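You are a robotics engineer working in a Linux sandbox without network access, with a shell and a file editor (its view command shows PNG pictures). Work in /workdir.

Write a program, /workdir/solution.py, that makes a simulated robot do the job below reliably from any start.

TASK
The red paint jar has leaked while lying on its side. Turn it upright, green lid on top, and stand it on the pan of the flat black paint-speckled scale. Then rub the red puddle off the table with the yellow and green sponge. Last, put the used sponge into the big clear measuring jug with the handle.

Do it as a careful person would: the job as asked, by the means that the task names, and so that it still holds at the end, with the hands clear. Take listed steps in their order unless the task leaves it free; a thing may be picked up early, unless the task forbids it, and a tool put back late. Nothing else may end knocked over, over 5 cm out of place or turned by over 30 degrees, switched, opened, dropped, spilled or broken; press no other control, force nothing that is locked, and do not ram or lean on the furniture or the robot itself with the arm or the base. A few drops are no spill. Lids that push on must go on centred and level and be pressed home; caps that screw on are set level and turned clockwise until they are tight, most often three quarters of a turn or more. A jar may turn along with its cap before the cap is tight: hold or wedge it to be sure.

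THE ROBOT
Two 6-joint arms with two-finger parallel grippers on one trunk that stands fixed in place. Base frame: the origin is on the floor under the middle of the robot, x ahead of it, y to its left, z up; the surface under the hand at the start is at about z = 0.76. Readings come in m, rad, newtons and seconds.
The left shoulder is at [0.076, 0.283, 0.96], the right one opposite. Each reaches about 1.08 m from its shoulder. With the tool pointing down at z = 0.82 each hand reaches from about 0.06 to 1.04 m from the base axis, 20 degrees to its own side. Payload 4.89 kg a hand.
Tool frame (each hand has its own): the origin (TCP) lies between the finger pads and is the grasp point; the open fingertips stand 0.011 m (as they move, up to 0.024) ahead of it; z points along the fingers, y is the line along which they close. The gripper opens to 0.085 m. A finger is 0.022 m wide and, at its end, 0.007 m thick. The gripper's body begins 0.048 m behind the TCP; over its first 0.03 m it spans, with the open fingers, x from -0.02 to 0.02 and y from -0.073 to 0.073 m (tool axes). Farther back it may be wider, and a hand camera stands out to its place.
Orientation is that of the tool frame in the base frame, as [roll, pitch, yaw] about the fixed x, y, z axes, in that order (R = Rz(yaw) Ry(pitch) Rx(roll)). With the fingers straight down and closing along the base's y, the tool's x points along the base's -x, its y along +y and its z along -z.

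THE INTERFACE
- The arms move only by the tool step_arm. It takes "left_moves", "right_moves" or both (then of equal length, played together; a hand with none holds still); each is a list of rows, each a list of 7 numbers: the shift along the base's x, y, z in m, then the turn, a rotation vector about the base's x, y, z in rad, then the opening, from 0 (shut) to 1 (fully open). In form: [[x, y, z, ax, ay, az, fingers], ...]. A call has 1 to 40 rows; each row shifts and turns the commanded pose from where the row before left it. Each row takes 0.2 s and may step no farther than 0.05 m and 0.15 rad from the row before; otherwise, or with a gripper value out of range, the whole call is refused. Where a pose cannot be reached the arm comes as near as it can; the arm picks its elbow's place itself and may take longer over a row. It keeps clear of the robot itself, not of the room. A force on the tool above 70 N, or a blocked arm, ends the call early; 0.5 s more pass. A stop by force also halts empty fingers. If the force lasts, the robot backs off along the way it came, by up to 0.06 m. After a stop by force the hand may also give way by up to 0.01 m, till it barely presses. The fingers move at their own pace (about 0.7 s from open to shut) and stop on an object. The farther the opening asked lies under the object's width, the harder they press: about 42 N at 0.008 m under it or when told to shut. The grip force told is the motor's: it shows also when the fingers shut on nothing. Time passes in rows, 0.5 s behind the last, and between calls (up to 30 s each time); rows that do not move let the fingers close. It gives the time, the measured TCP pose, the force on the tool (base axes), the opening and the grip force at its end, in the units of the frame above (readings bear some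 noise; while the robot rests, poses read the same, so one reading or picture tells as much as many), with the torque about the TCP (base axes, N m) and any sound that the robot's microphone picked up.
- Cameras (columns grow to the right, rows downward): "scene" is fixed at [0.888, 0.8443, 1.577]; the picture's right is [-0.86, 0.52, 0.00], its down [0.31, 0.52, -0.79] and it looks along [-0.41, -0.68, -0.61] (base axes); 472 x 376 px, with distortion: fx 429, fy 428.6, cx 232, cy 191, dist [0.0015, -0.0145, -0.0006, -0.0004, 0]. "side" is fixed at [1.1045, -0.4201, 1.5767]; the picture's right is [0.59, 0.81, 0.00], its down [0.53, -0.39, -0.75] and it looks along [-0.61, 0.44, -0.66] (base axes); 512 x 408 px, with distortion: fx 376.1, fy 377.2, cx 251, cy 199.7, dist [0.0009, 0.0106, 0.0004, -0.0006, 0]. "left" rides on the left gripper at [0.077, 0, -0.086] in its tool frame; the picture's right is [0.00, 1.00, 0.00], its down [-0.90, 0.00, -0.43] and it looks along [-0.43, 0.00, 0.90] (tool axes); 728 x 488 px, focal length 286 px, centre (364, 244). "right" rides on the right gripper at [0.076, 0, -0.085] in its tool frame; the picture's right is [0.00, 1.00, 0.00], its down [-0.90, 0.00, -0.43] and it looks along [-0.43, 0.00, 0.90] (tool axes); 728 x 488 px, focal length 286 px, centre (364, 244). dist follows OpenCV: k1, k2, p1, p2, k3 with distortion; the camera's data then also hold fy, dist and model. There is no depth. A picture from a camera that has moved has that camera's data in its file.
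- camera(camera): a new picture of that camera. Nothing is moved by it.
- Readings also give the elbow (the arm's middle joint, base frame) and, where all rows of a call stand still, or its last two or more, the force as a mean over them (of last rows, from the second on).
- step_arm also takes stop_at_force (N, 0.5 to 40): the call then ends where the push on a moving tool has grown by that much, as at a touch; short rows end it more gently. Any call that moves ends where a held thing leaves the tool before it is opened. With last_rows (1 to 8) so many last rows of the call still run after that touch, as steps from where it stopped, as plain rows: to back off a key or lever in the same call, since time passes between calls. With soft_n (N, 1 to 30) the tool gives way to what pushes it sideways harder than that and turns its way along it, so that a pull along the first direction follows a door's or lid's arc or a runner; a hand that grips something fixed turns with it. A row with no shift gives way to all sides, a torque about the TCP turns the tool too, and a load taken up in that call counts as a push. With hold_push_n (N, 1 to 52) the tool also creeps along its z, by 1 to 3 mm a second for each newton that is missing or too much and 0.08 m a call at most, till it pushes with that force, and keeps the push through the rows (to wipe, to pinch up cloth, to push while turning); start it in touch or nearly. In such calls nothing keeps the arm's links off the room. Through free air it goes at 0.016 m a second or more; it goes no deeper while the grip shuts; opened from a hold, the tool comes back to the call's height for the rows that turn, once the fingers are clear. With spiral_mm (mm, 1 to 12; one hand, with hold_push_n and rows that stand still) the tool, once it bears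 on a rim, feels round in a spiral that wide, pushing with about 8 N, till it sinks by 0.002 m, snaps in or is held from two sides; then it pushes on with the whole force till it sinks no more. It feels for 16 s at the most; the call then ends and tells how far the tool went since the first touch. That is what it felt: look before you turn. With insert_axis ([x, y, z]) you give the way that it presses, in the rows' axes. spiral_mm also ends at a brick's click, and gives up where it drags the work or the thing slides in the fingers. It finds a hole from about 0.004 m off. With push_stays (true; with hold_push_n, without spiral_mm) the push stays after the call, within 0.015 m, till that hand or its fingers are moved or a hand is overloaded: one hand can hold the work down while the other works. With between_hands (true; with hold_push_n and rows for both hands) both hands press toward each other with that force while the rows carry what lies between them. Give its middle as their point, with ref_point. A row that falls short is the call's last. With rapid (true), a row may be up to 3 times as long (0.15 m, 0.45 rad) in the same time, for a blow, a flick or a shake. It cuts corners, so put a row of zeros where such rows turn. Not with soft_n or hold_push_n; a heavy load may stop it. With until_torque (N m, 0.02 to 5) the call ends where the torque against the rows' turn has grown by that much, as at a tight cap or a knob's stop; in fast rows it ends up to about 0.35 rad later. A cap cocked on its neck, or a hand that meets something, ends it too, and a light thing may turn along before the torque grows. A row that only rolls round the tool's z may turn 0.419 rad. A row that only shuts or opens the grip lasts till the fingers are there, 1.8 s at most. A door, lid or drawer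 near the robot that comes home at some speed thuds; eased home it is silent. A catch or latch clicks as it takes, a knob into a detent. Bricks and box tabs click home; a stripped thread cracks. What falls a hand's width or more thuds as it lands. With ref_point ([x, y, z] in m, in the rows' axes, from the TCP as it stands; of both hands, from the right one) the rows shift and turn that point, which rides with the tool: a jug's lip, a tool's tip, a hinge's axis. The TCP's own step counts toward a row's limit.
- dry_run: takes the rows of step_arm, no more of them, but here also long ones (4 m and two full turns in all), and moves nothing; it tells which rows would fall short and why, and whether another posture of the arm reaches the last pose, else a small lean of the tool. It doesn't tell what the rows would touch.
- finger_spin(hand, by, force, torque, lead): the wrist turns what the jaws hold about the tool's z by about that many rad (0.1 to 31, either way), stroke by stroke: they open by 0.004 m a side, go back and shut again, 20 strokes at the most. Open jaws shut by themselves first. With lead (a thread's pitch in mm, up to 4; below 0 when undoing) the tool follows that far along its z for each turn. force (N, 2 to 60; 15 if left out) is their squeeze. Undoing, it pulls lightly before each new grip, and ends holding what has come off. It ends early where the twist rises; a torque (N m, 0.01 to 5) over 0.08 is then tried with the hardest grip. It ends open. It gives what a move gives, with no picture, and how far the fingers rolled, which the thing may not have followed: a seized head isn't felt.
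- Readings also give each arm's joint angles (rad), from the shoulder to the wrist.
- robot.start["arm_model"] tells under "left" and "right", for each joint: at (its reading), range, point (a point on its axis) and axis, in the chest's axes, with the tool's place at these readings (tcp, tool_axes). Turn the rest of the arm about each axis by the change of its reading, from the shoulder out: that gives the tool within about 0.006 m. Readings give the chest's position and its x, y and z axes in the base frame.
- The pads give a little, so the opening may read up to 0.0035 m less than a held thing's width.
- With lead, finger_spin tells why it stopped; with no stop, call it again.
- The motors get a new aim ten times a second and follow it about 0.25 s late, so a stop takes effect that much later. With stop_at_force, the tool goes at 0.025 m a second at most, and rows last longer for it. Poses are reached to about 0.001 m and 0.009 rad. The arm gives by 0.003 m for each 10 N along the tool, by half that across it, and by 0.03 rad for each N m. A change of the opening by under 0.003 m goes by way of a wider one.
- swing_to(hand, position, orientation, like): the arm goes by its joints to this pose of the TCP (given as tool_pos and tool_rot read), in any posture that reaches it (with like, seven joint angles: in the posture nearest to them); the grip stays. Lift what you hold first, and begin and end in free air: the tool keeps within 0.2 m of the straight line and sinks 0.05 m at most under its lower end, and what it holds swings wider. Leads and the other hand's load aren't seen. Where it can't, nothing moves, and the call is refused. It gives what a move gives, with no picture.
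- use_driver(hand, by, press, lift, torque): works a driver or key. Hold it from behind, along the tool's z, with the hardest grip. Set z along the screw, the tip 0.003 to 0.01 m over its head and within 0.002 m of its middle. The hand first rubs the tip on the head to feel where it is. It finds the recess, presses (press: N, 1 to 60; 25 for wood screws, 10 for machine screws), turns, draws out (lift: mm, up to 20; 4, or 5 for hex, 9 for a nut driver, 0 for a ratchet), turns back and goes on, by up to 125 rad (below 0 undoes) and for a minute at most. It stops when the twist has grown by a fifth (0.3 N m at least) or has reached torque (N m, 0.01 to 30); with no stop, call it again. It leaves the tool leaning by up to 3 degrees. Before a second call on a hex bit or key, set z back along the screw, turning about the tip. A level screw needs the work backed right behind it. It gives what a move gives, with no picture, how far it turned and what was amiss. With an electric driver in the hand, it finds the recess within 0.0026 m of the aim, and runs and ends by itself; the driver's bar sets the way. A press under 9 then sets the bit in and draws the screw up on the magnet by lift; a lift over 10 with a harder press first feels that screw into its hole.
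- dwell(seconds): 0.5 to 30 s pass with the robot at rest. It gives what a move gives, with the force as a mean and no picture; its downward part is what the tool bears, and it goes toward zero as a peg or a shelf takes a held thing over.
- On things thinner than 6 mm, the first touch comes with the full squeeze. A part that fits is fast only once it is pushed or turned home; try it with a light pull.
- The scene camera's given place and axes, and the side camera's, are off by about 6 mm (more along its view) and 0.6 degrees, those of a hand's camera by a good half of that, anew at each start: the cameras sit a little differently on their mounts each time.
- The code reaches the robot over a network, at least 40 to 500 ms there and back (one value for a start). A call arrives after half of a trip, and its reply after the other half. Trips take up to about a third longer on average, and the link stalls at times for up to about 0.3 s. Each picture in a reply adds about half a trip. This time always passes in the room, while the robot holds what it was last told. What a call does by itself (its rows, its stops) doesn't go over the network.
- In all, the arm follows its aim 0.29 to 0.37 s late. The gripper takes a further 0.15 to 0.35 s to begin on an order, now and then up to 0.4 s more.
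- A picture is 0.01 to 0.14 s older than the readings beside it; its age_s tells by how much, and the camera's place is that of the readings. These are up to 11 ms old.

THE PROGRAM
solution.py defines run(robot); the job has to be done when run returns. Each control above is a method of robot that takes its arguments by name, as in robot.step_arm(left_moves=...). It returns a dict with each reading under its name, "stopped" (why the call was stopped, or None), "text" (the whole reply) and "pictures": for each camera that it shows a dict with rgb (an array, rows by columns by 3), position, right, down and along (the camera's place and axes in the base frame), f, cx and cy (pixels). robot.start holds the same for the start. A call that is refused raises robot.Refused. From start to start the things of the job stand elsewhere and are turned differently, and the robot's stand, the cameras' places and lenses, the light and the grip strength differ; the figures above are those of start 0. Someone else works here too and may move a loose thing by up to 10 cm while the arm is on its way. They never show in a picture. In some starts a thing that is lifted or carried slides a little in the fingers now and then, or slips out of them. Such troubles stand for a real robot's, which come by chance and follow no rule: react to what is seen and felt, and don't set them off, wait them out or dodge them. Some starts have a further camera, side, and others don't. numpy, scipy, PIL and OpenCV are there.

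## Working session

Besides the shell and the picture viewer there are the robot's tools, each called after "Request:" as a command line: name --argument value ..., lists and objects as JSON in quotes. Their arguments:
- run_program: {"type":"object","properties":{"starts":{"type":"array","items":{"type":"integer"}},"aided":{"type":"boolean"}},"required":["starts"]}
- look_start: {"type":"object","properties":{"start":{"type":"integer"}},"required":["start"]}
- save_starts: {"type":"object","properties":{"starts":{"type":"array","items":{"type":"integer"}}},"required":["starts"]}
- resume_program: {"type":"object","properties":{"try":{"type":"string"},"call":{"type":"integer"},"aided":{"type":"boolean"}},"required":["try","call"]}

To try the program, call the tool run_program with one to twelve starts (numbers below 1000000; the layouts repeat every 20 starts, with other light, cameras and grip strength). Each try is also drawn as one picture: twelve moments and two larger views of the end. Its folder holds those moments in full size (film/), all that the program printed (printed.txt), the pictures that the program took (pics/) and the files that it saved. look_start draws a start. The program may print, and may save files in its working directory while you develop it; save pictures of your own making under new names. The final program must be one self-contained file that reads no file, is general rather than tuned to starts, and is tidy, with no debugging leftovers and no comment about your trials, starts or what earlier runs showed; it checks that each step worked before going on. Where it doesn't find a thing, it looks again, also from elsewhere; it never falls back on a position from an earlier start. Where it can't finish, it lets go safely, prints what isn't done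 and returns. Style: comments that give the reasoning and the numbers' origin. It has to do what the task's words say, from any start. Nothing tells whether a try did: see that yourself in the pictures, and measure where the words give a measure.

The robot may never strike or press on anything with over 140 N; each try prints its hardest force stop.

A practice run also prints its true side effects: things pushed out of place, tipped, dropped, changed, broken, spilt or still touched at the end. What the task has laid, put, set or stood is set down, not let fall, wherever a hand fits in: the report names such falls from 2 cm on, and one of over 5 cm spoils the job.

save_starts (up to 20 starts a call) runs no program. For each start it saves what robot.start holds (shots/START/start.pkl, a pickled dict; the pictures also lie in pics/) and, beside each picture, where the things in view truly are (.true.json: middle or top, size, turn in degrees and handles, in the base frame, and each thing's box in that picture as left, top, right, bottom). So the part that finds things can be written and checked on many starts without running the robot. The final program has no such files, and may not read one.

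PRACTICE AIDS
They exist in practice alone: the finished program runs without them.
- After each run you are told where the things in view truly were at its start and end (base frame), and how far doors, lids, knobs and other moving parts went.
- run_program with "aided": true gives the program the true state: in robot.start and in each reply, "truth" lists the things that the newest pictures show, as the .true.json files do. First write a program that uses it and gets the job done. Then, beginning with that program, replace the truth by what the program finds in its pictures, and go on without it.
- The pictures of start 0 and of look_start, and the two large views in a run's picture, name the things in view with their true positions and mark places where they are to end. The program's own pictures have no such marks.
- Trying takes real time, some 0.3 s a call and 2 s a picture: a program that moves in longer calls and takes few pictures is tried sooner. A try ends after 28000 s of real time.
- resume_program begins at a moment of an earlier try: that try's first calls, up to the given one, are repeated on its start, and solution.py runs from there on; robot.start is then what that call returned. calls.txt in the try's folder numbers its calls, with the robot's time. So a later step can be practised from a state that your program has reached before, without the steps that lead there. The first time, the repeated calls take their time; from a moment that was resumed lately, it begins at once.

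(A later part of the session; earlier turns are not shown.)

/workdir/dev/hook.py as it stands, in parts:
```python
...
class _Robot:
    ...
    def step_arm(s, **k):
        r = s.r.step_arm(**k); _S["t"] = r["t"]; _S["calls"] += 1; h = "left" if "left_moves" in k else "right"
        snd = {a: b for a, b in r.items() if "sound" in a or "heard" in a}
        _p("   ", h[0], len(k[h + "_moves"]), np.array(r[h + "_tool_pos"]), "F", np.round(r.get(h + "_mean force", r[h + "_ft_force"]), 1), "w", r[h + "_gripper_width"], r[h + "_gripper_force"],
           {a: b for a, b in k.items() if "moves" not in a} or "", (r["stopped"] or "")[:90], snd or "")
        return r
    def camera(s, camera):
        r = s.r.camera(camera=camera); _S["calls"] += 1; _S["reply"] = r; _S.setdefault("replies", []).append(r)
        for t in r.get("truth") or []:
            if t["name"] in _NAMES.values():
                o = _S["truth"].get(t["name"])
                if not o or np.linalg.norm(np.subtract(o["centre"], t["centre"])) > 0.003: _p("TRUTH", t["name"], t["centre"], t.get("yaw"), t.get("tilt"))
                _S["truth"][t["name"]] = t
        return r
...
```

Request:
resume_program --try "030_start31004" --call 133 --aided true

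```text
start 31004: the program ran to its end; ended at 275 s after 9 calls; force stops 0; side effects: none; picture: runs/032_start31004/film.png
truly, at the start (base frame, m): red paint jar middle [0.863, -0.089, 0.796], turned 90.0 degrees; paint scale pan top [0.618, 0.1, 0.778], turned -90.0 degrees; sponge middle [0.499, -0.144, 0.776]; measuring jug middle [0.582, 0.372, 0.832], turned 38.0 degrees; paint scale middle [0.6, 0.1, 0.769], turned -90.0 degrees; paint scale tare button middle [0.514, 0.045, 0.779], slid to -0.0 (shut 0.0, open 0.002); paint jar lid middle [0.81, 0.065, 0.796], turned 90.0 degrees; narrow flat brush middle [0.746, 0.548, 0.865], turned -40.0 degrees; lemon paint tube middle [0.851, 0.161, 0.773], turned -91.0 degrees; magenta paint tube middle [0.852, 0.315, 0.777], turned -92.0 degrees; ochre paint tube middle [0.866, 0.233, 0.773], turned -92.0 degrees
truly, at the end (base frame, m): red paint jar middle [0.617, 0.095, 0.841], turned 20.0 degrees; sponge middle [0.604, -0.158, 0.807]; measuring jug middle [0.582, 0.372, 0.832], turned 38.0 degrees; paint scale tare button middle [0.514, 0.045, 0.779], slid to -0.0 (shut 0.0, open 0.002); paint jar lid middle [0.617, 0.095, 0.896], turned 20.0 degrees; paint jar lid middle [0.809, -0.011, 0.796], turned 90.0 degrees; paint scale middle [0.6, 0.1, 0.769], turned -90.0 degrees; paint jar lid middle [0.81, 0.065, 0.796], turned 90.0 degrees; blue paint jar middle [0.864, -0.011, 0.796], turned 90.0 degrees; yellow paint jar middle [0.865, 0.065, 0.796], turned 90.0 degrees; lamp adapter middle [0.774, -0.492, 0.782], turned 90.0 degrees; lemon paint tube middle [0.851, 0.161, 0.773], turned -91.0 degrees; lemon tube lid middle [0.928, 0.159, 0.783], turned to -0.0 degrees (shut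 0.0, open 150.0); lamp cord middle [0.777, -0.611, 0.78]
truly, parts that move: paint scale tare button slides from 0 (shut) to 2 (open) mm: -0 at the start, -0 to -0 on the way, -0 at the end; lemon tube lid turns from 0 (shut) to 150 (open) degrees: -0 at the start, -0 to -0 on the way, -0 at the end
start stopped: None | L [ 0.6069 -0.1174  0.8698] 0.0643 0.0 [-0.3, -0.4, 0.5] | R [ 0.6057 -0.1616  0.8539] 0.0396 6.9 [0.1, -0.5, 1.0]
    left [ 0.6  2.4 39.9] [ 0.05  0.28 -0.96]     right [-2.7 -0.3 22.3] [-0.96  0.05  0.29] [ 0.606 -0.144  0.84 ] 0.884
took stopped: None | L [ 0.6074 -0.1174  0.8698] 0.0206 9.4 [-0.7, 1.6, 0.1] | R [ 0.6057 -0.162   0.8539] 0.0396 7.3 [0.6, -2.7, -0.8]
    left [ 1.1  0.8 41.3] [ 0.03  0.27 -0.96]     right [-1.6 -0.3 21.1] [-0.97  0.02  0.26] [ 0.606 -0.146  0.84 ] 0.883
released stopped: stopped in row 4 (left hand): the held thing left the tool; the commanded pose is now the measured one | L [ 0.6074 -0.1176  0.8696] 0.0206 0.1 [0.2, 0.1, -0.1] | R [ 0.6057 -0.162   0.8539] 0.0766 0.1 [-0.5, 0.6, -0.5]
    left [ 3.  16.6 70.7] [0.02 0.35 0.94]     right [28.1  1.7 36.8] [0.94 0.03 0.35] [ 0.604 -0.156  0.808] 0.855
back stopped: None | L [ 0.6074 -0.1177  0.8696] 0.0206 0.0 [0.3, -0.6, 0.4] | R [ 0.6052 -0.192   0.8846] 0.0766 0.0 [-0.2, -0.7, 0.8]
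    left [ 2.9 16.  72.7] [ 0.03 -0.94 -0.35]     right [30.6  1.4 79. ] [-0.35  0.02 -0.94] [ 0.604 -0.158  0.807] 0.855
back stopped: None | L [ 0.6073 -0.1177  0.8696] 0.0206 0.0 [-0.4, 0.2, 0.5] | R [ 0.606 -0.223  0.915] 0.0766 0.1 [-0.9, 0.4, 0.3]
    left [ 2.8 16.  72.7] [ 0.03 -0.94 -0.35]     right [ 30.1   2.5 122.4] [-0.35  0.02 -0.94] [ 0.604 -0.158  0.807] 0.855
```

Request:
resume_program --try "030_start31004" --call 124 --aided true

```text
start 31004: the program ran to its end; ended at 249 s after 1 calls; force stops 0; side effects: sponge is still touched; picture: runs/033_start31004/film.png
truly, at the start (base frame, m): red paint jar middle [0.863, -0.089, 0.796], turned 90.0 degrees; paint scale pan top [0.618, 0.1, 0.778], turned -90.0 degrees; sponge middle [0.499, -0.144, 0.776]; measuring jug middle [0.582, 0.372, 0.832], turned 38.0 degrees; paint scale middle [0.6, 0.1, 0.769], turned -90.0 degrees; paint scale tare button middle [0.514, 0.045, 0.779], slid to -0.0 (shut 0.0, open 0.002); paint jar lid middle [0.81, 0.065, 0.796], turned 90.0 degrees; narrow flat brush middle [0.746, 0.548, 0.865], turned -40.0 degrees; lemon paint tube middle [0.851, 0.161, 0.773], turned -91.0 degrees; magenta paint tube middle [0.852, 0.315, 0.777], turned -92.0 degrees; ochre paint tube middle [0.866, 0.233, 0.773], turned -92.0 degrees
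truly, at the end (base frame, m): red paint jar middle [0.617, 0.095, 0.841], turned 20.0 degrees; paint scale pan top [0.618, 0.1, 0.778], turned -90.0 degrees; sponge middle [0.607, -0.162, 0.809]; measuring jug middle [0.582, 0.372, 0.832], turned 38.0 degrees; paint scale tare button middle [0.514, 0.045, 0.779], slid to -0.0 (shut 0.0, open 0.002); paint jar lid middle [0.809, -0.011, 0.796], turned 90.0 degrees; paint jar lid middle [0.617, 0.095, 0.896], turned 20.0 degrees; paint scale middle [0.6, 0.1, 0.769], turned -90.0 degrees; paint jar lid middle [0.81, 0.065, 0.796], turned 90.0 degrees; blue paint jar middle [0.864, -0.011, 0.796], turned 90.0 degrees; yellow paint jar middle [0.865, 0.065, 0.796], turned 90.0 degrees; lamp adapter middle [0.774, -0.492, 0.782], turned 90.0 degrees; narrow flat brush middle [0.746, 0.548, 0.865], turned -40.0 degrees; wide flat brush middle [0.755, 0.597, 0.865], turned -160.0 degrees; lemon paint tube middle [0.851, 0.161, 0.773], turned -91.0 degrees; detail brush middle [0.794, 0.565, 0.865], turned 80.0 degrees
truly, parts that move: paint scale tare button slides from 0 (shut) to 2 (open) mm: -0 at the start, -0 to -0 on the way, -0 at the end; lemon tube lid turns from 0 (shut) to 150 (open) degrees: -0 at the start, -0 to -0 on the way, -0 at the end; ochre tube lid turns from 0 (shut) to 150 (open) degrees: -0 at the start, -0 to -0 on the way, -0 at the end; magenta tube lid turns from 0 (shut) to 150 (open) degrees: 0 at the start, 0 to 0 on the way, 0 at the end; clamp lamp key slides from 0 (shut) to 2 (open) mm: -0 at the start, -0 to -0 on the way, -0 at the end
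start stopped: None | L [0.4996 0.4191 1.1404] 0.0853 0.0 [-0.3, -0.4, 0.5] | R [ 0.6051 -0.1617  0.8303] 0.0396 7.2 [0.7, -0.1, 0.4]
    left [-109.5 -581.2  330.5] [ 1. -0. -0.]     right [-1.9 -0.3 21.3] [ 1. -0. -0.] [ 0.607 -0.162  0.809] 0.828
```

```bash
cd /workdir && cp dev/final_a.py solution.py && grep -l "lost what it held" runs/*/printed.txt | while read f; do echo $f: $(grep -c "lost what" $f) $(grep "lost what" $f | head -1); done; ls runs | sed 's/_.*//' | uniq -c | tr '\n' ' '
```

```text
runs/013_start0/printed.txt: 2 Trying again: the right hand lost what it held.
runs/014_start18/printed.txt: 5 Trying again: the right hand lost what it held.
runs/027_start5000/printed.txt: 1 Trying again: the right hand lost what it held.
runs/027_start5001/printed.txt: 1 Trying again: the left hand lost what it held.
runs/027_start5002/printed.txt: 1 Trying again: the left hand lost what it held.
runs/027_start5003/printed.txt: 1 Trying again: the left hand lost what it held.
runs/027_start5012/printed.txt: 1 Trying again: the right hand lost what it held.
runs/027_start5013/printed.txt: 1 Trying again: the right hand lost what it held.
runs/027_start5014/printed.txt: 1 Trying again: the right hand lost what it held.
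runs/027_start5015/printed.txt: 1 Trying again: the right hand lost what it held.
runs/028_start5003/printed.txt: 1 Trying again: the left hand lost what it held.
runs/028_start5004/printed.txt: 1 Trying again: the right hand lost what it held.
runs/028_start5005/printed.txt: 1 Trying again: the left hand lost what it held.
runs/030_start31004/printed.txt: 1 Trying again: the left hand lost what it held.
runs/030_start552119/printed.txt: 1 Trying again: the left hand lost what it held.
      1 002       1 003       1 004       1 005       3 007       1 008       1 009       1 010       8 011       1 012       4 013      12 014      12 015       1 016       1 017      12 018       1 019      10 020      12 021       1 022       1 023       2 026      12 027       6 028      12 029      12 030       1 031       1 032       1 033 
```

View /workdir/runs/032_start31004/film.png

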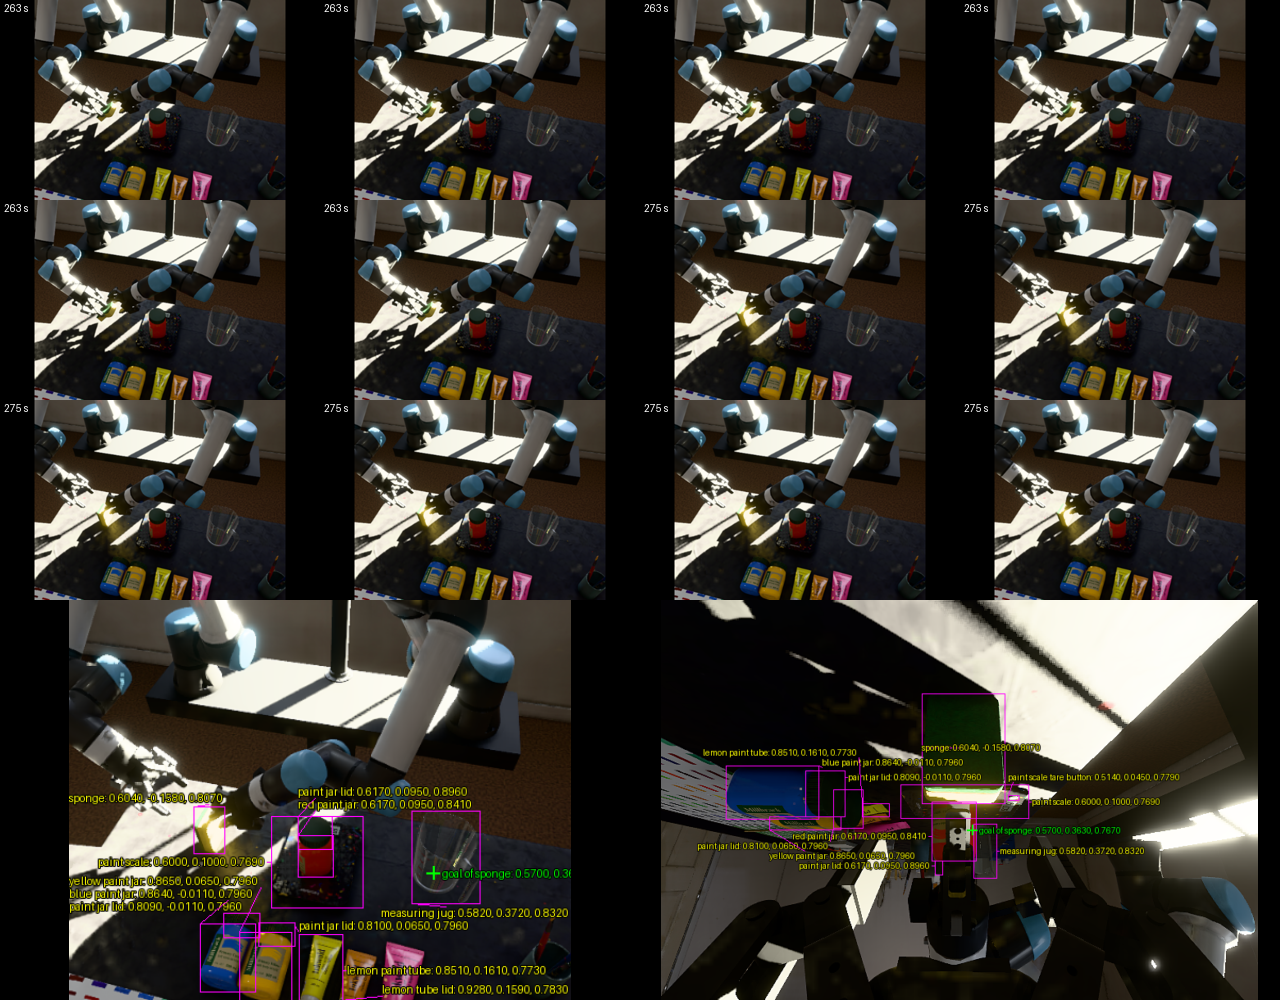

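```bash
cd /workdir && cat > dev/probe.py <<'E'
import numpy as np
from scipy.spatial.transform import Rotation
OPEN = 0.24
def show(robot, tag, r):
    print(tag, (r.get("stopped") or "")[:60], "| L", r["left_gripper_width"], r["left_gripper_force"], r["left_ft_force"],
          "| R", r["right_gripper_width"], r["right_gripper_force"], end=" ")
    c = robot.camera(camera="right")
    for t in c.get("truth") or []:
        if t["name"] == "sponge":
            p = np.array(t["centre"])
            for s in ("left", "right"):
                R = Rotation.from_euler("xyz", r[s + "_tool_rot"]).as_matrix()
                print(s, np.round((p - r[s + "_tool_pos"]) @ R * 1000, 1), end=" ")
            print(p, end="")
    print()
def run(robot):
    r = robot.start
    show(robot, "start", r)
    r = robot.step_arm(left_moves=[[0,0,0,0,0,0,OPEN]]*4); show(robot, "took", r)
    r = robot.step_arm(right_moves=[[0,0,0,0,0,0,0.9]]*4); show(robot, "released", r)
    R = Rotation.from_euler("xyz", r["right_tool_rot"]).as_matrix()
    r = robot.step_arm(right_moves=[[*map(float,-0.0143*R[:,2]),0,0,0,0.9]]*7); show(robot, "back", r)
E
cp dev/probe.py solution.py
```

```text
(no output)
```

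Request:
resume_program --try "030_start42105" --call 134 --aided true

```text
start 42105: the program ran to its end; ended at 322 s after 7 calls; force stops 0; side effects: sponge is still touched; picture: runs/034_start42105/film.png
truly, at the start (base frame, m): red paint jar middle [0.863, -0.089, 0.796], turned 90.0 degrees; paint scale pan top [0.618, 0.1, 0.778], turned -90.0 degrees; sponge middle [0.48, -0.235, 0.776]; measuring jug middle [0.655, 0.361, 0.832], turned -90.0 degrees
truly, at the end (base frame, m): red paint jar middle [0.618, 0.097, 0.841], turned 20.0 degrees; paint scale pan top [0.618, 0.1, 0.778], turned -90.0 degrees; sponge middle [0.599, -0.152, 0.843]; measuring jug middle [0.655, 0.361, 0.832], turned -90.0 degrees; paint scale tare button middle [0.514, 0.045, 0.779], slid to -0.0 (shut 0.0, open 0.002); paint jar lid middle [0.618, 0.097, 0.896], turned 20.0 degrees; paint scale middle [0.6, 0.1, 0.769], turned -90.0 degrees; paint jar lid middle [0.809, -0.011, 0.796], turned 90.0 degrees; paint jar lid middle [0.81, 0.065, 0.796], turned 90.0 degrees; blue paint jar middle [0.864, -0.011, 0.796], turned 90.0 degrees; lamp adapter middle [0.774, -0.492, 0.782], turned 90.0 degrees; yellow paint jar middle [0.865, 0.065, 0.796], turned 90.0 degrees; lemon paint tube middle [0.851, 0.161, 0.773], turned -91.0 degrees; lamp cord middle [0.777, -0.611, 0.78]; lemon tube lid middle [0.928, 0.159, 0.783], turned to -0.0 degrees (shut 0.0, open 150.0)
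truly, parts that move: paint scale tare button slides from 0 (shut) to 2 (open) mm: -0 at the start, -0 to -0 on the way, -0 at the end; lemon tube lid turns from 0 (shut) to 150 (open) degrees: -0 at the start, -0 to -0 on the way, -0 at the end; ochre tube lid turns from 0 (shut) to 150 (open) degrees: -0 at the start, -0 to -0 on the way, -0 at the end; magenta tube lid turns from 0 (shut) to 150 (open) degrees: 0 at the start, 0 to 0 on the way, 0 at the end; clamp lamp key slides from 0 (shut) to 2 (open) mm: -0 at the start, -0 to -0 on the way, -0 at the end
start  | L 0.0646 0.1 [0.2, 0.7, 0.2] | R 0.0403 7.1 left [-0.   4.5 43.7] right [-3.   0.4 20.8] [ 0.599 -0.148  0.842]
took  | L 0.0225 7.0 [0.5, 2.5, 0.2] | R 0.0403 7.7 left [-0.2  2.1 44.7] right [-2.7  0.4 19. ] [ 0.599 -0.15   0.843]
released  | L 0.0225 6.0 [0.5, -0.1, -0.3] | R 0.0763 0.0 left [-0.1  1.2 45.7] right [-1.3  0.3 17.6] [ 0.599 -0.152  0.843]
back  | L 0.0225 6.7 [0.0, 0.8, 0.5] | R 0.0763 0.1 left [-0.2  1.1 45.7] right [  0.2   0.6 116.9] [ 0.599 -0.152  0.843]
```

Request:
resume_program --try "030_start552119" --call 137 --aided true

```text
start 552119: the program ran to its end; ended at 279 s after 7 calls; force stops 0; side effects: sponge is still touched; picture: runs/035_start552119/film.png
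truly, at the start (base frame, m): red paint jar middle [0.863, -0.088, 0.796], turned 90.0 degrees; paint scale pan top [0.618, 0.1, 0.778], turned -90.0 degrees; sponge middle [0.47, -0.22, 0.776]; measuring jug middle [0.571, 0.32, 0.832], turned -45.0 degrees; paint scale tare button middle [0.514, 0.045, 0.779], slid to -0.0 (shut 0.0, open 0.002)
truly, at the end (base frame, m): red paint jar middle [0.617, 0.096, 0.841], turned 20.0 degrees; paint scale pan top [0.618, 0.1, 0.778], turned -90.0 degrees; sponge middle [0.609, -0.15, 0.843]; measuring jug middle [0.571, 0.32, 0.832], turned -45.0 degrees; paint scale tare button middle [0.514, 0.045, 0.779], slid to -0.0 (shut 0.0, open 0.002); paint jar lid middle [0.617, 0.096, 0.896], turned 20.0 degrees; paint jar lid middle [0.809, -0.011, 0.796], turned 90.0 degrees; paint scale middle [0.6, 0.1, 0.769], turned -90.0 degrees; paint jar lid middle [0.81, 0.065, 0.796], turned 90.0 degrees; blue paint jar middle [0.864, -0.011, 0.796], turned 90.0 degrees; yellow paint jar middle [0.865, 0.065, 0.796], turned 90.0 degrees; lamp adapter middle [0.774, -0.492, 0.782], turned 90.0 degrees; lemon paint tube middle [0.85, 0.162, 0.773], turned -91.0 degrees; lemon tube lid middle [0.928, 0.16, 0.783], turned to -0.0 degrees (shut 0.0, open 150.0); lamp cord middle [0.777, -0.61, 0.78]
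truly, parts that move: paint scale tare button slides from 0 (shut) to 2 (open) mm: -0 at the start, -0 to -0 on the way, -0 at the end; lemon tube lid turns from 0 (shut) to 150 (open) degrees: -0 at the start, -0 to -0 on the way, -0 at the end; ochre tube lid turns from 0 (shut) to 150 (open) degrees: -0 at the start, -0 to -0 on the way, -0 at the end; magenta tube lid turns from 0 (shut) to 150 (open) degrees: 0 at the start, 0 to 0 on the way, 0 at the end; clamp lamp key slides from 0 (shut) to 2 (open) mm: -0 at the start, -0 to -0 on the way, -0 at the end
start  | L 0.0645 0.0 [0.2, 0.4, 0.5] | R 0.0393 7.5 left [-0.3  4.2 39.4] right [-1.6  0.4 21.6] [ 0.608 -0.146  0.842]
took  | L 0.0212 9.0 [-0.7, 3.5, 0.5] | R 0.0395 8.4 left [-0.3  1.1 41.2] right [-0.5  0.4 19.3] [ 0.608 -0.149  0.843]
released  | L 0.0221 8.1 [0.8, -0.6, 0.0] | R 0.0769 0.1 left [-1.2  0.3 41. ] right [ 0.3 -0.6 18.4] [ 0.609 -0.15   0.843]
back  | L 0.0221 7.8 [0.3, 0.1, -0.4] | R 0.0769 0.1 left [-1.2  0.3 41. ] right [-1.000e-01 -1.200e+00  1.174e+02] [ 0.609 -0.15   0.843]
```

```bash
cd /workdir && sed 's/^OPEN = .*/OPEN = 0.12/' dev/probe.py > solution.py
```

```text
(no output)
```

Request:
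resume_program --try "030_start31004" --call 133 --aided true

```text
start 31004: the program ran to its end; ended at 274 s after 7 calls; force stops 0; side effects: sponge is still touched; picture: runs/036_start31004/film.png
truly, at the start (base frame, m): red paint jar middle [0.863, -0.089, 0.796], turned 90.0 degrees; paint scale pan top [0.618, 0.1, 0.778], turned -90.0 degrees; sponge middle [0.499, -0.144, 0.776]; measuring jug middle [0.582, 0.372, 0.832], turned 38.0 degrees; paint scale middle [0.6, 0.1, 0.769], turned -90.0 degrees; paint scale tare button middle [0.514, 0.045, 0.779], slid to -0.0 (shut 0.0, open 0.002); paint jar lid middle [0.81, 0.065, 0.796], turned 90.0 degrees; narrow flat brush middle [0.746, 0.548, 0.865], turned -40.0 degrees; lemon paint tube middle [0.851, 0.161, 0.773], turned -91.0 degrees; magenta paint tube middle [0.852, 0.315, 0.777], turned -92.0 degrees; ochre paint tube middle [0.866, 0.233, 0.773], turned -92.0 degrees
truly, at the end (base frame, m): red paint jar middle [0.617, 0.095, 0.841], turned 20.0 degrees; sponge middle [0.606, -0.147, 0.84]; measuring jug middle [0.582, 0.372, 0.832], turned 38.0 degrees; paint scale tare button middle [0.514, 0.045, 0.779], slid to -0.0 (shut 0.0, open 0.002); paint jar lid middle [0.617, 0.095, 0.896], turned 20.0 degrees; paint jar lid middle [0.809, -0.011, 0.796], turned 90.0 degrees; paint scale middle [0.6, 0.1, 0.769], turned -90.0 degrees; paint jar lid middle [0.81, 0.065, 0.796], turned 90.0 degrees; blue paint jar middle [0.864, -0.011, 0.796], turned 90.0 degrees; yellow paint jar middle [0.865, 0.065, 0.796], turned 90.0 degrees; lamp adapter middle [0.774, -0.492, 0.782], turned 90.0 degrees; lemon paint tube middle [0.851, 0.161, 0.773], turned -91.0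 degrees; lemon tube lid middle [0.928, 0.159, 0.783], turned to -0.0 degrees (shut 0.0, open 150.0); lamp cord middle [0.777, -0.611, 0.78]
truly, parts that move: paint scale tare button slides from 0 (shut) to 2 (open) mm: -0 at the start, -0 to -0 on the way, -0 at the end; lemon tube lid turns from 0 (shut) to 150 (open) degrees: -0 at the start, -0 to -0 on the way, -0 at the end
start  | L 0.0643 0.0 [-0.3, -0.4, 0.5] | R 0.0396 6.9 left [ 0.6  2.4 39.9] right [-2.7 -0.3 22.3] [ 0.606 -0.144  0.84 ]
took  | L 0.0138 17.8 [-0.7, 1.9, -0.1] | R 0.0401 8.2 left [ 1.   0.5 41.1] right [-2.3  0.1 20.6] [ 0.606 -0.146  0.841]
released  | L 0.0138 17.5 [-0.5, 0.6, -0.5] | R 0.077 0.0 left [ 1.1  0.6 41.4] right [-0.4 -0.1 20.3] [ 0.606 -0.147  0.84 ]
back  | L 0.0138 18.3 [0.5, -0.2, -0.4] | R 0.077 0.0 left [ 1.1  0.5 41.4] right [ -0.2  -1.  120.4] [ 0.606 -0.147  0.84 ]
```

```bash
cd /workdir && cp dev/final_a.py solution.py
```

```text
(no output)
```

```bash
cd /workdir && cat > dev/probe2.py <<'E'
import numpy as np
from scipy.spatial.transform import Rotation
OPEN = 0.24
def axes(r, s): return Rotation.from_euler("xyz", r[s + "_tool_rot"]).as_matrix()
def where(robot, r, s):
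    for t in robot.camera(camera="right").get("truth") or []:
        if t["name"] == "sponge":
            return (np.array(t["centre"]) - r[s + "_tool_pos"]) @ axes(r, s)
def run(robot):
    r = robot.start; rng = np.random.default_rng(1); log = []
    def go(s, opening, shift=np.zeros(3)):
        return robot.step_arm(**{s + "_moves": [[*map(float, shift), 0, 0, 0, opening]] + [[0]*6 + [opening]] * 3})
    for i in range(42):
        depth = [0.040, 0.038, 0.042, 0.036, 0.044, 0.048, 0.046][i % 7]
        r = go("left", 0.75, axes(r, "left") @ (where(robot, r, "left") - [0, rng.uniform(0, 0.005), depth]))
        r = go("left", OPEN); before = r["left_gripper_force"]
        r = go("right", 0.9)
        log.append(f"{depth*1000:.0f}:{before:.0f}>{r['left_gripper_force']:.0f}")
        if r["left_gripper_force"] < 1.5:
            log.append("LOST"); break
        r = go("right", 0.9, axes(r, "right") @ (where(robot, r, "right") - [-0.002, 0, 0.020]))
        r = go("right", 0.45)
        r = go("left", 0.75)
    print(" ".join(log))
E
cp dev/probe2.py solution.py
```

```text
(no output)
```

Request:
resume_program --try "030_start42105" --call 134 --aided true

```text
start 42105: the program ran to its end; ended at 557 s after 132 calls; force stops 0; side effects: none; picture: runs/037_start42105/film.png
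truly, at the start (base frame, m): red paint jar middle [0.863, -0.089, 0.796], turned 90.0 degrees; paint scale pan top [0.618, 0.1, 0.778], turned -90.0 degrees; sponge middle [0.48, -0.235, 0.776]; measuring jug middle [0.655, 0.361, 0.832], turned -90.0 degrees
truly, at the end (base frame, m): red paint jar middle [0.618, 0.097, 0.841], turned 20.0 degrees; paint scale pan top [0.618, 0.1, 0.778], turned -90.0 degrees; sponge middle [0.615, -0.189, 0.776]; measuring jug middle [0.655, 0.361, 0.832], turned -90.0 degrees; paint scale tare button middle [0.514, 0.045, 0.779], slid to -0.0 (shut 0.0, open 0.002); paint jar lid middle [0.809, -0.011, 0.796], turned 90.0 degrees; paint jar lid middle [0.618, 0.097, 0.896], turned 20.0 degrees; paint scale middle [0.6, 0.1, 0.769], turned -90.0 degrees; paint jar lid middle [0.81, 0.065, 0.796], turned 90.0 degrees; blue paint jar middle [0.864, -0.011, 0.796], turned 90.0 degrees; yellow paint jar middle [0.865, 0.065, 0.796], turned 90.0 degrees; lemon paint tube middle [0.851, 0.161, 0.773], turned -91.0 degrees; lemon tube lid middle [0.928, 0.159, 0.783], turned to -0.0 degrees (shut 0.0, open 150.0)
truly, parts that move: paint scale tare button slides from 0 (shut) to 2 (open) mm: -0 at the start, -0 to -0 on the way, -0 at the end; lemon tube lid turns from 0 (shut) to 150 (open) degrees: -0 at the start, -0 to -0 on the way, -0 at the end
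40:8>8 38:8>8 42:8>8 36:8>9 44:7>7 48:6>6 46:6>6 40:8>7 38:9>8 42:8>7 36:8>8 44:6>7 48:6>5 46:5>5 40:6>5 38:4>4 42:2>0 LOST
```

```bash
cd /workdir && cp dev/final_a.py solution.py
```

```text
(no output)
```

```bash
cd /workdir && cmp solution.py dev/final_a.py && cmp solution.py runs/030_start31004/solution.py && echo "identical to the tested build"
```

```text
identical to the tested build
```

Request:
run_program --starts '[613404,724519,835600,946701,157803,268906,379008,480110,591212,602313,713416,824518]'

```text
start 613404: the program ran to its end; ended at 326 s after 178 calls; force stops 0; side effects: none; picture: runs/038_start613404/film.png
truly, at the start (base frame, m): red paint jar middle [0.863, -0.089, 0.796], turned 90.0 degrees; paint scale pan top [0.618, 0.1, 0.778], turned -90.0 degrees; sponge middle [0.499, -0.144, 0.776]; measuring jug middle [0.582, 0.372, 0.832], turned 38.0 degrees; lamp adapter middle [0.774, -0.492, 0.782], turned 90.0 degrees; paint jar lid middle [0.807, -0.089, 0.796], turned 90.0 degrees
truly, at the end (base frame, m): red paint jar middle [0.613, 0.101, 0.841], turned 21.0 degrees; paint scale pan top [0.618, 0.1, 0.778], turned -90.0 degrees; sponge middle [0.568, 0.364, 0.811]; measuring jug middle [0.582, 0.372, 0.832], turned 38.0 degrees; narrow flat brush middle [0.746, 0.548, 0.865], turned -40.0 degrees; wide flat brush middle [0.755, 0.597, 0.865], turned -160.0 degrees; paint jar lid middle [0.613, 0.101, 0.896], turned 21.0 degrees; detail brush middle [0.794, 0.565, 0.865], turned 80.0 degrees
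truly, parts that move: paint scale tare button slides from 0 (shut) to 2 (open) mm: -0 at the start, -0 to -0 on the way, -0 at the end; lemon tube lid turns from 0 (shut) to 150 (open) degrees: -0 at the start, -0 to -0 on the way, -0 at the end; ochre tube lid turns from 0 (shut) to 150 (open) degrees: -0 at the start, -0 to -0 on the way, -0 at the end; magenta tube lid turns from 0 (shut) to 150 (open) degrees: 0 at the start, 0 to 0 on the way, 0 at the end; clamp lamp key slides from 0 (shut) to 2 (open) mm: -0 at the start, -0 to -0 on the way, -0 at the end
Done: the jar stands on the scale, the puddle is gone and the sponge is in the jug.

start 724519: the program ran to its end; ended at 349 s after 194 calls; force stops 0; side effects: none; picture: runs/038_start724519/film.png
truly, at the start (base frame, m): red paint jar middle [0.863, -0.089, 0.796], turned 90.0 degrees; paint scale pan top [0.618, 0.1, 0.778], turned -90.0 degrees; sponge middle [0.47, -0.22, 0.776]; measuring jug middle [0.571, 0.32, 0.832], turned -45.0 degrees
truly, at the end (base frame, m): red paint jar middle [0.618, 0.102, 0.841], turned 20.0 degrees; paint scale pan top [0.618, 0.1, 0.778], turned -90.0 degrees; sponge middle [0.565, 0.331, 0.811]; measuring jug middle [0.571, 0.32, 0.832], turned -45.0 degrees; narrow flat brush middle [0.746, 0.548, 0.865], turned -40.0 degrees; wide flat brush middle [0.755, 0.597, 0.865], turned -160.0 degrees; paint jar lid middle [0.618, 0.102, 0.896], turned 20.0 degrees; detail brush middle [0.794, 0.565, 0.865], turned 80.0 degrees
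truly, parts that move: paint scale tare button slides from 0 (shut) to 2 (open) mm: -0 at the start, -0 to -0 on the way, -0 at the end; lemon tube lid turns from 0 (shut) to 150 (open) degrees: -0 at the start, -0 to -0 on the way, -0 at the end; ochre tube lid turns from 0 (shut) to 150 (open) degrees: -0 at the start, -0 to -0 on the way, -0 at the end; magenta tube lid turns from 0 (shut) to 150 (open) degrees: 0 at the start, 0 to 0 on the way, 0 at the end; clamp lamp key slides from 0 (shut) to 2 (open) mm: -0 at the start, -0 to -0 on the way, -0 at the end
Done: the jar stands on the scale, the puddle is gone and the sponge is in the jug.

start 835600: the program ran to its end; ended at 352 s after 205 calls; force stops 0; side effects: none; picture: runs/038_start835600/film.png
truly, at the start (base frame, m): red paint jar middle [0.813, -0.089, 0.796], turned 90.0 degrees; paint scale pan top [0.568, 0.1, 0.778], turned -90.0 degrees; sponge middle [0.522, -0.084, 0.776]; measuring jug middle [0.524, 0.498, 0.832], turned -166.0 degrees; paint scale middle [0.55, 0.1, 0.769], turned -90.0 degrees; paint scale tare button middle [0.464, 0.045, 0.779], slid to -0.0 (shut 0.0, open 0.002)
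truly, at the end (base frame, m): red paint jar middle [0.57, 0.092, 0.841], turned 20.0 degrees; paint scale pan top [0.568, 0.1, 0.778], turned -90.0 degrees; sponge middle [0.539, 0.5, 0.811]; measuring jug middle [0.524, 0.498, 0.832], turned -166.0 degrees; narrow flat brush middle [0.696, 0.548, 0.865], turned -40.0 degrees; wide flat brush middle [0.705, 0.597, 0.865], turned -160.0 degrees; detail brush middle [0.744, 0.565, 0.865], turned 80.0 degrees; paint jar lid middle [0.57, 0.092, 0.896], turned 20.0 degrees; brush pot middle [0.715, 0.57, 0.807], turned 90.0 degrees
truly, parts that move: paint scale tare button slides from 0 (shut) to 2 (open) mm: -0 at the start, -0 to -0 on the way, -0 at the end; lemon tube lid turns from 0 (shut) to 150 (open) degrees: -0 at the start, -0 to -0 on the way, -0 at the end; ochre tube lid turns from 0 (shut) to 150 (open) degrees: -0 at the start, -0 to -0 on the way, -0 at the end; magenta tube lid turns from 0 (shut) to 150 (open) degrees: 0 at the start, 0 to 0 on the way, 0 at the end; pouring medium pump slides from 0 (shut) to 13 (open) mm: -0 at the start, -0 to -0 on the way, -0 at the end; clamp lamp key slides from 0 (shut) to 2 (open) mm: -0 at the start, -0 to -0 on the way, -0 at the end
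Done: the jar stands on the scale, the puddle is gone and the sponge is in the jug.

start 946701: the program ran to its end; ended at 377 s after 249 calls; force stops 0; side effects: none; picture: runs/038_start946701/film.png
truly, at the start (base frame, m): red paint jar middle [0.863, -0.089, 0.796], turned 90.0 degrees; paint scale pan top [0.618, 0.1, 0.778], turned -90.0 degrees; sponge middle [0.523, -0.152, 0.776]; measuring jug middle [0.615, 0.383, 0.832], turned -14.0 degrees; paint scale middle [0.6, 0.1, 0.769], turned -90.0 degrees; paint scale tare button middle [0.514, 0.045, 0.779], slid to -0.0 (shut 0.0, open 0.002)
truly, at the end (base frame, m): red paint jar middle [0.621, 0.101, 0.841], turned 19.0 degrees; paint scale pan top [0.618, 0.1, 0.778], turned -90.0 degrees; sponge middle [0.6, 0.386, 0.811]; measuring jug middle [0.615, 0.383, 0.832], turned -14.0 degrees; narrow flat brush middle [0.746, 0.548, 0.865], turned -40.0 degrees; wide flat brush middle [0.755, 0.597, 0.865], turned -160.0 degrees; paint jar lid middle [0.621, 0.101, 0.896], turned 19.0 degrees; detail brush middle [0.794, 0.565, 0.865], turned 80.0 degrees
truly, parts that move: paint scale tare button slides from 0 (shut) to 2 (open) mm: -0 at the start, -0 to -0 on the way, -0 at the end; lemon tube lid turns from 0 (shut) to 150 (open) degrees: -0 at the start, -0 to -0 on the way, -0 at the end; ochre tube lid turns from 0 (shut) to 150 (open) degrees: -0 at the start, -0 to -0 on the way, -0 at the end; magenta tube lid turns from 0 (shut) to 150 (open) degrees: 0 at the start, 0 to 0 on the way, 0 at the end; clamp lamp key slides from 0 (shut) to 2 (open) mm: -0 at the start, -0 to -0 on the way, -0 at the end
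Done: the jar stands on the scale, the puddle is gone and the sponge is in the jug.

start 157803: the program ran to its end; ended at 349 s after 208 calls; force stops 0; side effects: none; picture: runs/038_start157803/film.png
truly, at the start (base frame, m): red paint jar middle [0.913, -0.089, 0.796], turned 90.0 degrees; paint scale pan top [0.668, 0.1, 0.778], turned -90.0 degrees; sponge middle [0.543, -0.079, 0.776]; measuring jug middle [0.55, 0.405, 0.832], turned -174.0 degrees; narrow flat brush middle [0.796, 0.548, 0.865], turned -40.0 degrees
truly, at the end (base frame, m): red paint jar middle [0.665, 0.098, 0.841], turned 20.0 degrees; paint scale pan top [0.668, 0.1, 0.778], turned -90.0 degrees; sponge middle [0.564, 0.404, 0.811]; measuring jug middle [0.55, 0.405, 0.832], turned -174.0 degrees; narrow flat brush middle [0.796, 0.548, 0.865], turned -40.0 degrees; paint jar lid middle [0.665, 0.098, 0.896], turned 20.0 degrees; wide flat brush middle [0.805, 0.597, 0.865], turned -160.0 degrees
truly, parts that move: paint scale tare button slides from 0 (shut) to 2 (open) mm: -0 at the start, -0 to -0 on the way, -0 at the end; lemon tube lid turns from 0 (shut) to 150 (open) degrees: -0 at the start, -0 to -0 on the way, -0 at the end; ochre tube lid turns from 0 (shut) to 150 (open) degrees: -0 at the start, -0 to -0 on the way, -0 at the end; magenta tube lid turns from 0 (shut) to 150 (open) degrees: 0 at the start, 0 to 0 on the way, 0 at the end; clamp lamp key slides from 0 (shut) to 2 (open) mm: -0 at the start, -0 to -0 on the way, -0 at the end
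Done: the jar stands on the scale, the puddle is gone and the sponge is in the jug.

start 268906: the program ran to its end; ended at 355 s after 214 calls; force stops 0; side effects: none; picture: runs/038_start268906/film.png
truly, at the start (base frame, m): red paint jar middle [0.863, -0.139, 0.796], turned 90.0 degrees; paint scale pan top [0.618, 0.05, 0.778], turned -90.0 degrees; sponge middle [0.61, -0.147, 0.776]; measuring jug middle [0.525, 0.422, 0.832], turned -81.0 degrees; paint scale middle [0.6, 0.05, 0.769], turned -90.0 degrees; paint scale tare button middle [0.514, -0.005, 0.779], slid to -0.0 (shut 0.0, open 0.002)
truly, at the end (base frame, m): red paint jar middle [0.621, 0.05, 0.841], turned 20.0 degrees; paint scale pan top [0.618, 0.05, 0.778], turned -90.0 degrees; sponge middle [0.526, 0.433, 0.811]; measuring jug middle [0.525, 0.422, 0.832], turned -81.0 degrees; narrow flat brush middle [0.746, 0.498, 0.865], turned -40.0 degrees; wide flat brush middle [0.755, 0.547, 0.865], turned -160.0 degrees; detail brush middle [0.794, 0.515, 0.865], turned 80.0 degrees; brush pot middle [0.765, 0.52, 0.807], turned 90.0 degrees
truly, parts that move: paint scale tare button slides from 0 (shut) to 2 (open) mm: -0 at the start, -0 to -0 on the way, -0 at the end; magenta tube lid turns from 0 (shut) to 150 (open) degrees: 0 at the start, 0 to 0 on the way, 0 at the end; ochre tube lid turns from 0 (shut) to 150 (open) degrees: -0 at the start, -0 to -0 on the way, -0 at the end; lemon tube lid turns from 0 (shut) to 150 (open) degrees: -0 at the start, -0 to -0 on the way, -0 at the end; clamp lamp key slides from 0 (shut) to 2 (open) mm: -0 at the start, -0 to -0 on the way, -0 at the end
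Done: the jar stands on the scale, the puddle is gone and the sponge is in the jug.

start 379008: the program ran to its end; ended at 324 s after 189 calls; force stops 0; side effects: none; picture: runs/038_start379008/film.png
truly, at the start (base frame, m): red paint jar middle [0.913, -0.139, 0.796], turned 90.0 degrees; paint scale pan top [0.668, 0.05, 0.778], turned -90.0 degrees; sponge middle [0.501, -0.231, 0.776]; measuring jug middle [0.61, 0.321, 0.832], turned -67.0 degrees
truly, at the end (base frame, m): red paint jar middle [0.665, 0.053, 0.841], turned 19.0 degrees; paint scale pan top [0.668, 0.05, 0.778], turned -90.0 degrees; sponge middle [0.608, 0.335, 0.811]; measuring jug middle [0.61, 0.321, 0.832], turned -67.0 degrees; narrow flat brush middle [0.796, 0.498, 0.865], turned -40.0 degrees; wide flat brush middle [0.805, 0.547, 0.865], turned -160.0 degrees; detail brush middle [0.844, 0.515, 0.865], turned 80.0 degrees
truly, parts that move: paint scale tare button slides from 0 (shut) to 2 (open) mm: -0 at the start, -0 to -0 on the way, -0 at the end; magenta tube lid turns from 0 (shut) to 150 (open) degrees: 0 at the start, 0 to 0 on the way, 0 at the end; ochre tube lid turns from 0 (shut) to 150 (open) degrees: -0 at the start, -0 to -0 on the way, -0 at the end; lemon tube lid turns from 0 (shut) to 150 (open) degrees: -0 at the start, -0 to -0 on the way, -0 at the end; clamp lamp key slides from 0 (shut) to 2 (open) mm: -0 at the start, -0 to -0 on the way, -0 at the end
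Done: the jar stands on the scale, the puddle is gone and the sponge is in the jug.

start 480110: the program ran to its end; ended at 338 s after 187 calls; force stops 0; side effects: none; picture: runs/038_start480110/film.png
truly, at the start (base frame, m): red paint jar middle [0.863, -0.089, 0.796], turned 90.0 degrees; paint scale pan top [0.618, 0.1, 0.778], turned -90.0 degrees; sponge middle [0.641, -0.137, 0.776]; measuring jug middle [0.596, 0.375, 0.832], turned 137.0 degrees; paint scale middle [0.6, 0.1, 0.769], turned -90.0 degrees; paint scale tare button middle [0.514, 0.045, 0.779], slid to -0.0 (shut 0.0, open 0.002)
truly, at the end (base frame, m): red paint jar middle [0.62, 0.101, 0.841], turned 20.0 degrees; paint scale pan top [0.618, 0.1, 0.778], turned -90.0 degrees; sponge middle [0.607, 0.364, 0.811]; measuring jug middle [0.596, 0.375, 0.832], turned 137.0 degrees; narrow flat brush middle [0.746, 0.548, 0.865], turned -40.0 degrees; wide flat brush middle [0.755, 0.597, 0.865], turned -160.0 degrees; paint jar lid middle [0.62, 0.101, 0.896], turned 20.0 degrees; detail brush middle [0.794, 0.565, 0.865], turned 80.0 degrees
truly, parts that move: paint scale tare button slides from 0 (shut) to 2 (open) mm: -0 at the start, -0 to -0 on the way, -0 at the end; lemon tube lid turns from 0 (shut) to 150 (open) degrees: -0 at the start, -0 to -0 on the way, -0 at the end; ochre tube lid turns from 0 (shut) to 150 (open) degrees: -0 at the start, -0 to -0 on the way, -0 at the end; magenta tube lid turns from 0 (shut) to 150 (open) degrees: 0 at the start, 0 to 0 on the way, 0 at the end; clamp lamp key slides from 0 (shut) to 2 (open) mm: -0 at the start, -0 to -0 on the way, -0 at the end
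Done: the jar stands on the scale, the puddle is gone and the sponge is in the jug.

start 591212: the program ran to its end; ended at 364 s after 179 calls; force stops 0; side effects: none; picture: runs/038_start591212/film.png
truly, at the start (base frame, m): red paint jar middle [0.863, -0.089, 0.796], turned 90.0 degrees; paint scale pan top [0.618, 0.1, 0.778], turned -90.0 degrees; sponge middle [0.615, -0.139, 0.776]; measuring jug middle [0.62, 0.342, 0.832], turned -24.0 degrees; paint scale middle [0.6, 0.1, 0.769], turned -90.0 degrees; paint scale tare button middle [0.514, 0.045, 0.779], slid to -0.0 (shut 0.0, open 0.002)
truly, at the end (base frame, m): red paint jar middle [0.617, 0.101, 0.841], turned 20.0 degrees; paint scale pan top [0.618, 0.1, 0.778], turned -90.0 degrees; sponge middle [0.613, 0.348, 0.811]; measuring jug middle [0.62, 0.342, 0.832], turned -24.0 degrees; narrow flat brush middle [0.746, 0.548, 0.865], turned -40.0 degrees; wide flat brush middle [0.755, 0.597, 0.865], turned -160.0 degrees; paint jar lid middle [0.617, 0.101, 0.896], turned 20.0 degrees; detail brush middle [0.794, 0.565, 0.865], turned 80.0 degrees
truly, parts that move: paint scale tare button slides from 0 (shut) to 2 (open) mm: -0 at the start, -0 to -0 on the way, -0 at the end; lemon tube lid turns from 0 (shut) to 150 (open) degrees: -0 at the start, -0 to -0 on the way, -0 at the end; ochre tube lid turns from 0 (shut) to 150 (open) degrees: -0 at the start, -0 to -0 on the way, -0 at the end; magenta tube lid turns from 0 (shut) to 150 (open) degrees: 0 at the start, 0 to 0 on the way, 0 at the end; clamp lamp key slides from 0 (shut) to 2 (open) mm: -0 at the start, -0 to -0 on the way, -0 at the end
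Done: the jar stands on the scale, the puddle is gone and the sponge is in the jug.

start 602313: the program ran to its end; ended at 378 s after 176 calls; force stops 0; side effects: none; picture: runs/038_start602313/film.png
truly, at the start (base frame, m): red paint jar middle [0.863, -0.039, 0.796], turned 90.0 degrees; paint scale pan top [0.618, 0.15, 0.778], turned -90.0 degrees; sponge middle [0.5, -0.038, 0.776]; measuring jug middle [0.572, 0.421, 0.832], turned 124.0 degrees; paint scale tare button middle [0.514, 0.095, 0.779], slid to -0.0 (shut 0.0, open 0.002); paint scale middle [0.6, 0.15, 0.769], turned -90.0 degrees; paint jar lid middle [0.807, -0.039, 0.796], turned 90.0 degrees
truly, at the end (base frame, m): red paint jar middle [0.619, 0.148, 0.841], turned 20.0 degrees; paint scale pan top [0.618, 0.15, 0.778], turned -90.0 degrees; sponge middle [0.578, 0.408, 0.811]; measuring jug middle [0.572, 0.421, 0.832], turned 124.0 degrees; paint jar lid middle [0.619, 0.148, 0.896], turned 20.0 degrees; narrow flat brush middle [0.746, 0.598, 0.865], turned -40.0 degrees; wide flat brush middle [0.755, 0.647, 0.865], turned -160.0 degrees; detail brush middle [0.794, 0.615, 0.865], turned 80.0 degrees
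truly, parts that move: paint scale tare button slides from 0 (shut) to 2 (open) mm: -0 at the start, -0 to -0 on the way, -0 at the end; lemon tube lid turns from 0 (shut) to 150 (open) degrees: -0 at the start, -0 to -0 on the way, -0 at the end; ochre tube lid turns from 0 (shut) to 150 (open) degrees: -0 at the start, -0 to -0 on the way, -0 at the end; clamp lamp key slides from 0 (shut) to 2 (open) mm: -0 at the start, -0 to -0 on the way, -0 at the end
Done: the jar stands on the scale, the puddle is gone and the sponge is in the jug.

start 713416: the program ran to its end; ended at 341 s after 213 calls; force stops 0; side effects: none; picture: runs/038_start713416/film.png
truly, at the start (base frame, m): red paint jar middle [0.813, -0.089, 0.796], turned 90.0 degrees; paint scale pan top [0.568, 0.1, 0.778], turned -90.0 degrees; sponge middle [0.524, -0.08, 0.776]; measuring jug middle [0.436, 0.406, 0.832], turned 65.0 degrees; paint scale middle [0.55, 0.1, 0.769], turned -90.0 degrees; paint scale tare button middle [0.464, 0.045, 0.779], slid to -0.0 (shut 0.0, open 0.002); paint jar lid middle [0.76, 0.065, 0.796], turned 90.0 degrees; paint jar lid middle [0.757, -0.089, 0.796], turned 90.0 degrees
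truly, at the end (base frame, m): red paint jar middle [0.569, 0.099, 0.841], turned 24.0 degrees; paint scale pan top [0.568, 0.1, 0.778], turned -90.0 degrees; sponge middle [0.429, 0.391, 0.811]; measuring jug middle [0.436, 0.406, 0.832], turned 65.0 degrees; narrow flat brush middle [0.696, 0.548, 0.865], turned -40.0 degrees; wide flat brush middle [0.705, 0.597, 0.865], turned -160.0 degrees; detail brush middle [0.744, 0.565, 0.865], turned 80.0 degrees; paint jar lid middle [0.569, 0.099, 0.896], turned 24.0 degrees; brush pot middle [0.715, 0.57, 0.807], turned 90.0 degrees
truly, parts that move: paint scale tare button slides from 0 (shut) to 2 (open) mm: -0 at the start, -0 to -0 on the way, -0 at the end; lemon tube lid turns from 0 (shut) to 150 (open) degrees: -0 at the start, -0 to -0 on the way, -0 at the end; ochre tube lid turns from 0 (shut) to 150 (open) degrees: -0 at the start, -0 to -0 on the way, -0 at the end; magenta tube lid turns from 0 (shut) to 150 (open) degrees: 0 at the start, 0 to 0 on the way, 0 at the end; clamp lamp key slides from 0 (shut) to 2 (open) mm: -0 at the start, -0 to -0 on the way, -0 at the end
Done: the jar stands on the scale, the puddle is gone and the sponge is in the jug.

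start 824518: the program ran to its end; ended at 338 s after 199 calls; force stops 0; side effects: none; picture: runs/038_start824518/film.png
truly, at the start (base frame, m): red paint jar middle [0.813, -0.139, 0.796], turned 90.0 degrees; paint scale pan top [0.568, 0.05, 0.778], turned -90.0 degrees; sponge middle [0.422, -0.238, 0.776]; measuring jug middle [0.513, 0.486, 0.832], turned 136.0 degrees
truly, at the end (base frame, m): red paint jar middle [0.569, 0.049, 0.841], turned 20.0 degrees; paint scale pan top [0.568, 0.05, 0.778], turned -90.0 degrees; sponge middle [0.522, 0.475, 0.811]; measuring jug middle [0.513, 0.486, 0.832], turned 136.0 degrees; narrow flat brush middle [0.696, 0.498, 0.865], turned -40.0 degrees; wide flat brush middle [0.705, 0.547, 0.865], turned -160.0 degrees; detail brush middle [0.744, 0.515, 0.865], turned 80.0 degrees; brush pot middle [0.715, 0.52, 0.807], turned 90.0 degrees; paint jar lid middle [0.569, 0.049, 0.896], turned 20.0 degrees
truly, parts that move: magenta tube lid turns from 0 (shut) to 150 (open) degrees: 0 at the start, 0 to 0 on the way, 0 at the end; ochre tube lid turns from 0 (shut) to 150 (open) degrees: -0 at the start, -0 to -0 on the way, -0 at the end; lemon tube lid turns from 0 (shut) to 150 (open) degrees: -0 at the start, -0 to -0 on the way, -0 at the end; paint scale tare button slides from 0 (shut) to 2 (open) mm: -0 at the start, -0 to -0 on the way, -0 at the end; clamp lamp key slides from 0 (shut) to 2 (open) mm: -0 at the start, -0 to -0 on the way, -0 at the end
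Done: the jar stands on the scale, the puddle is gone and the sponge is in the jug.
```

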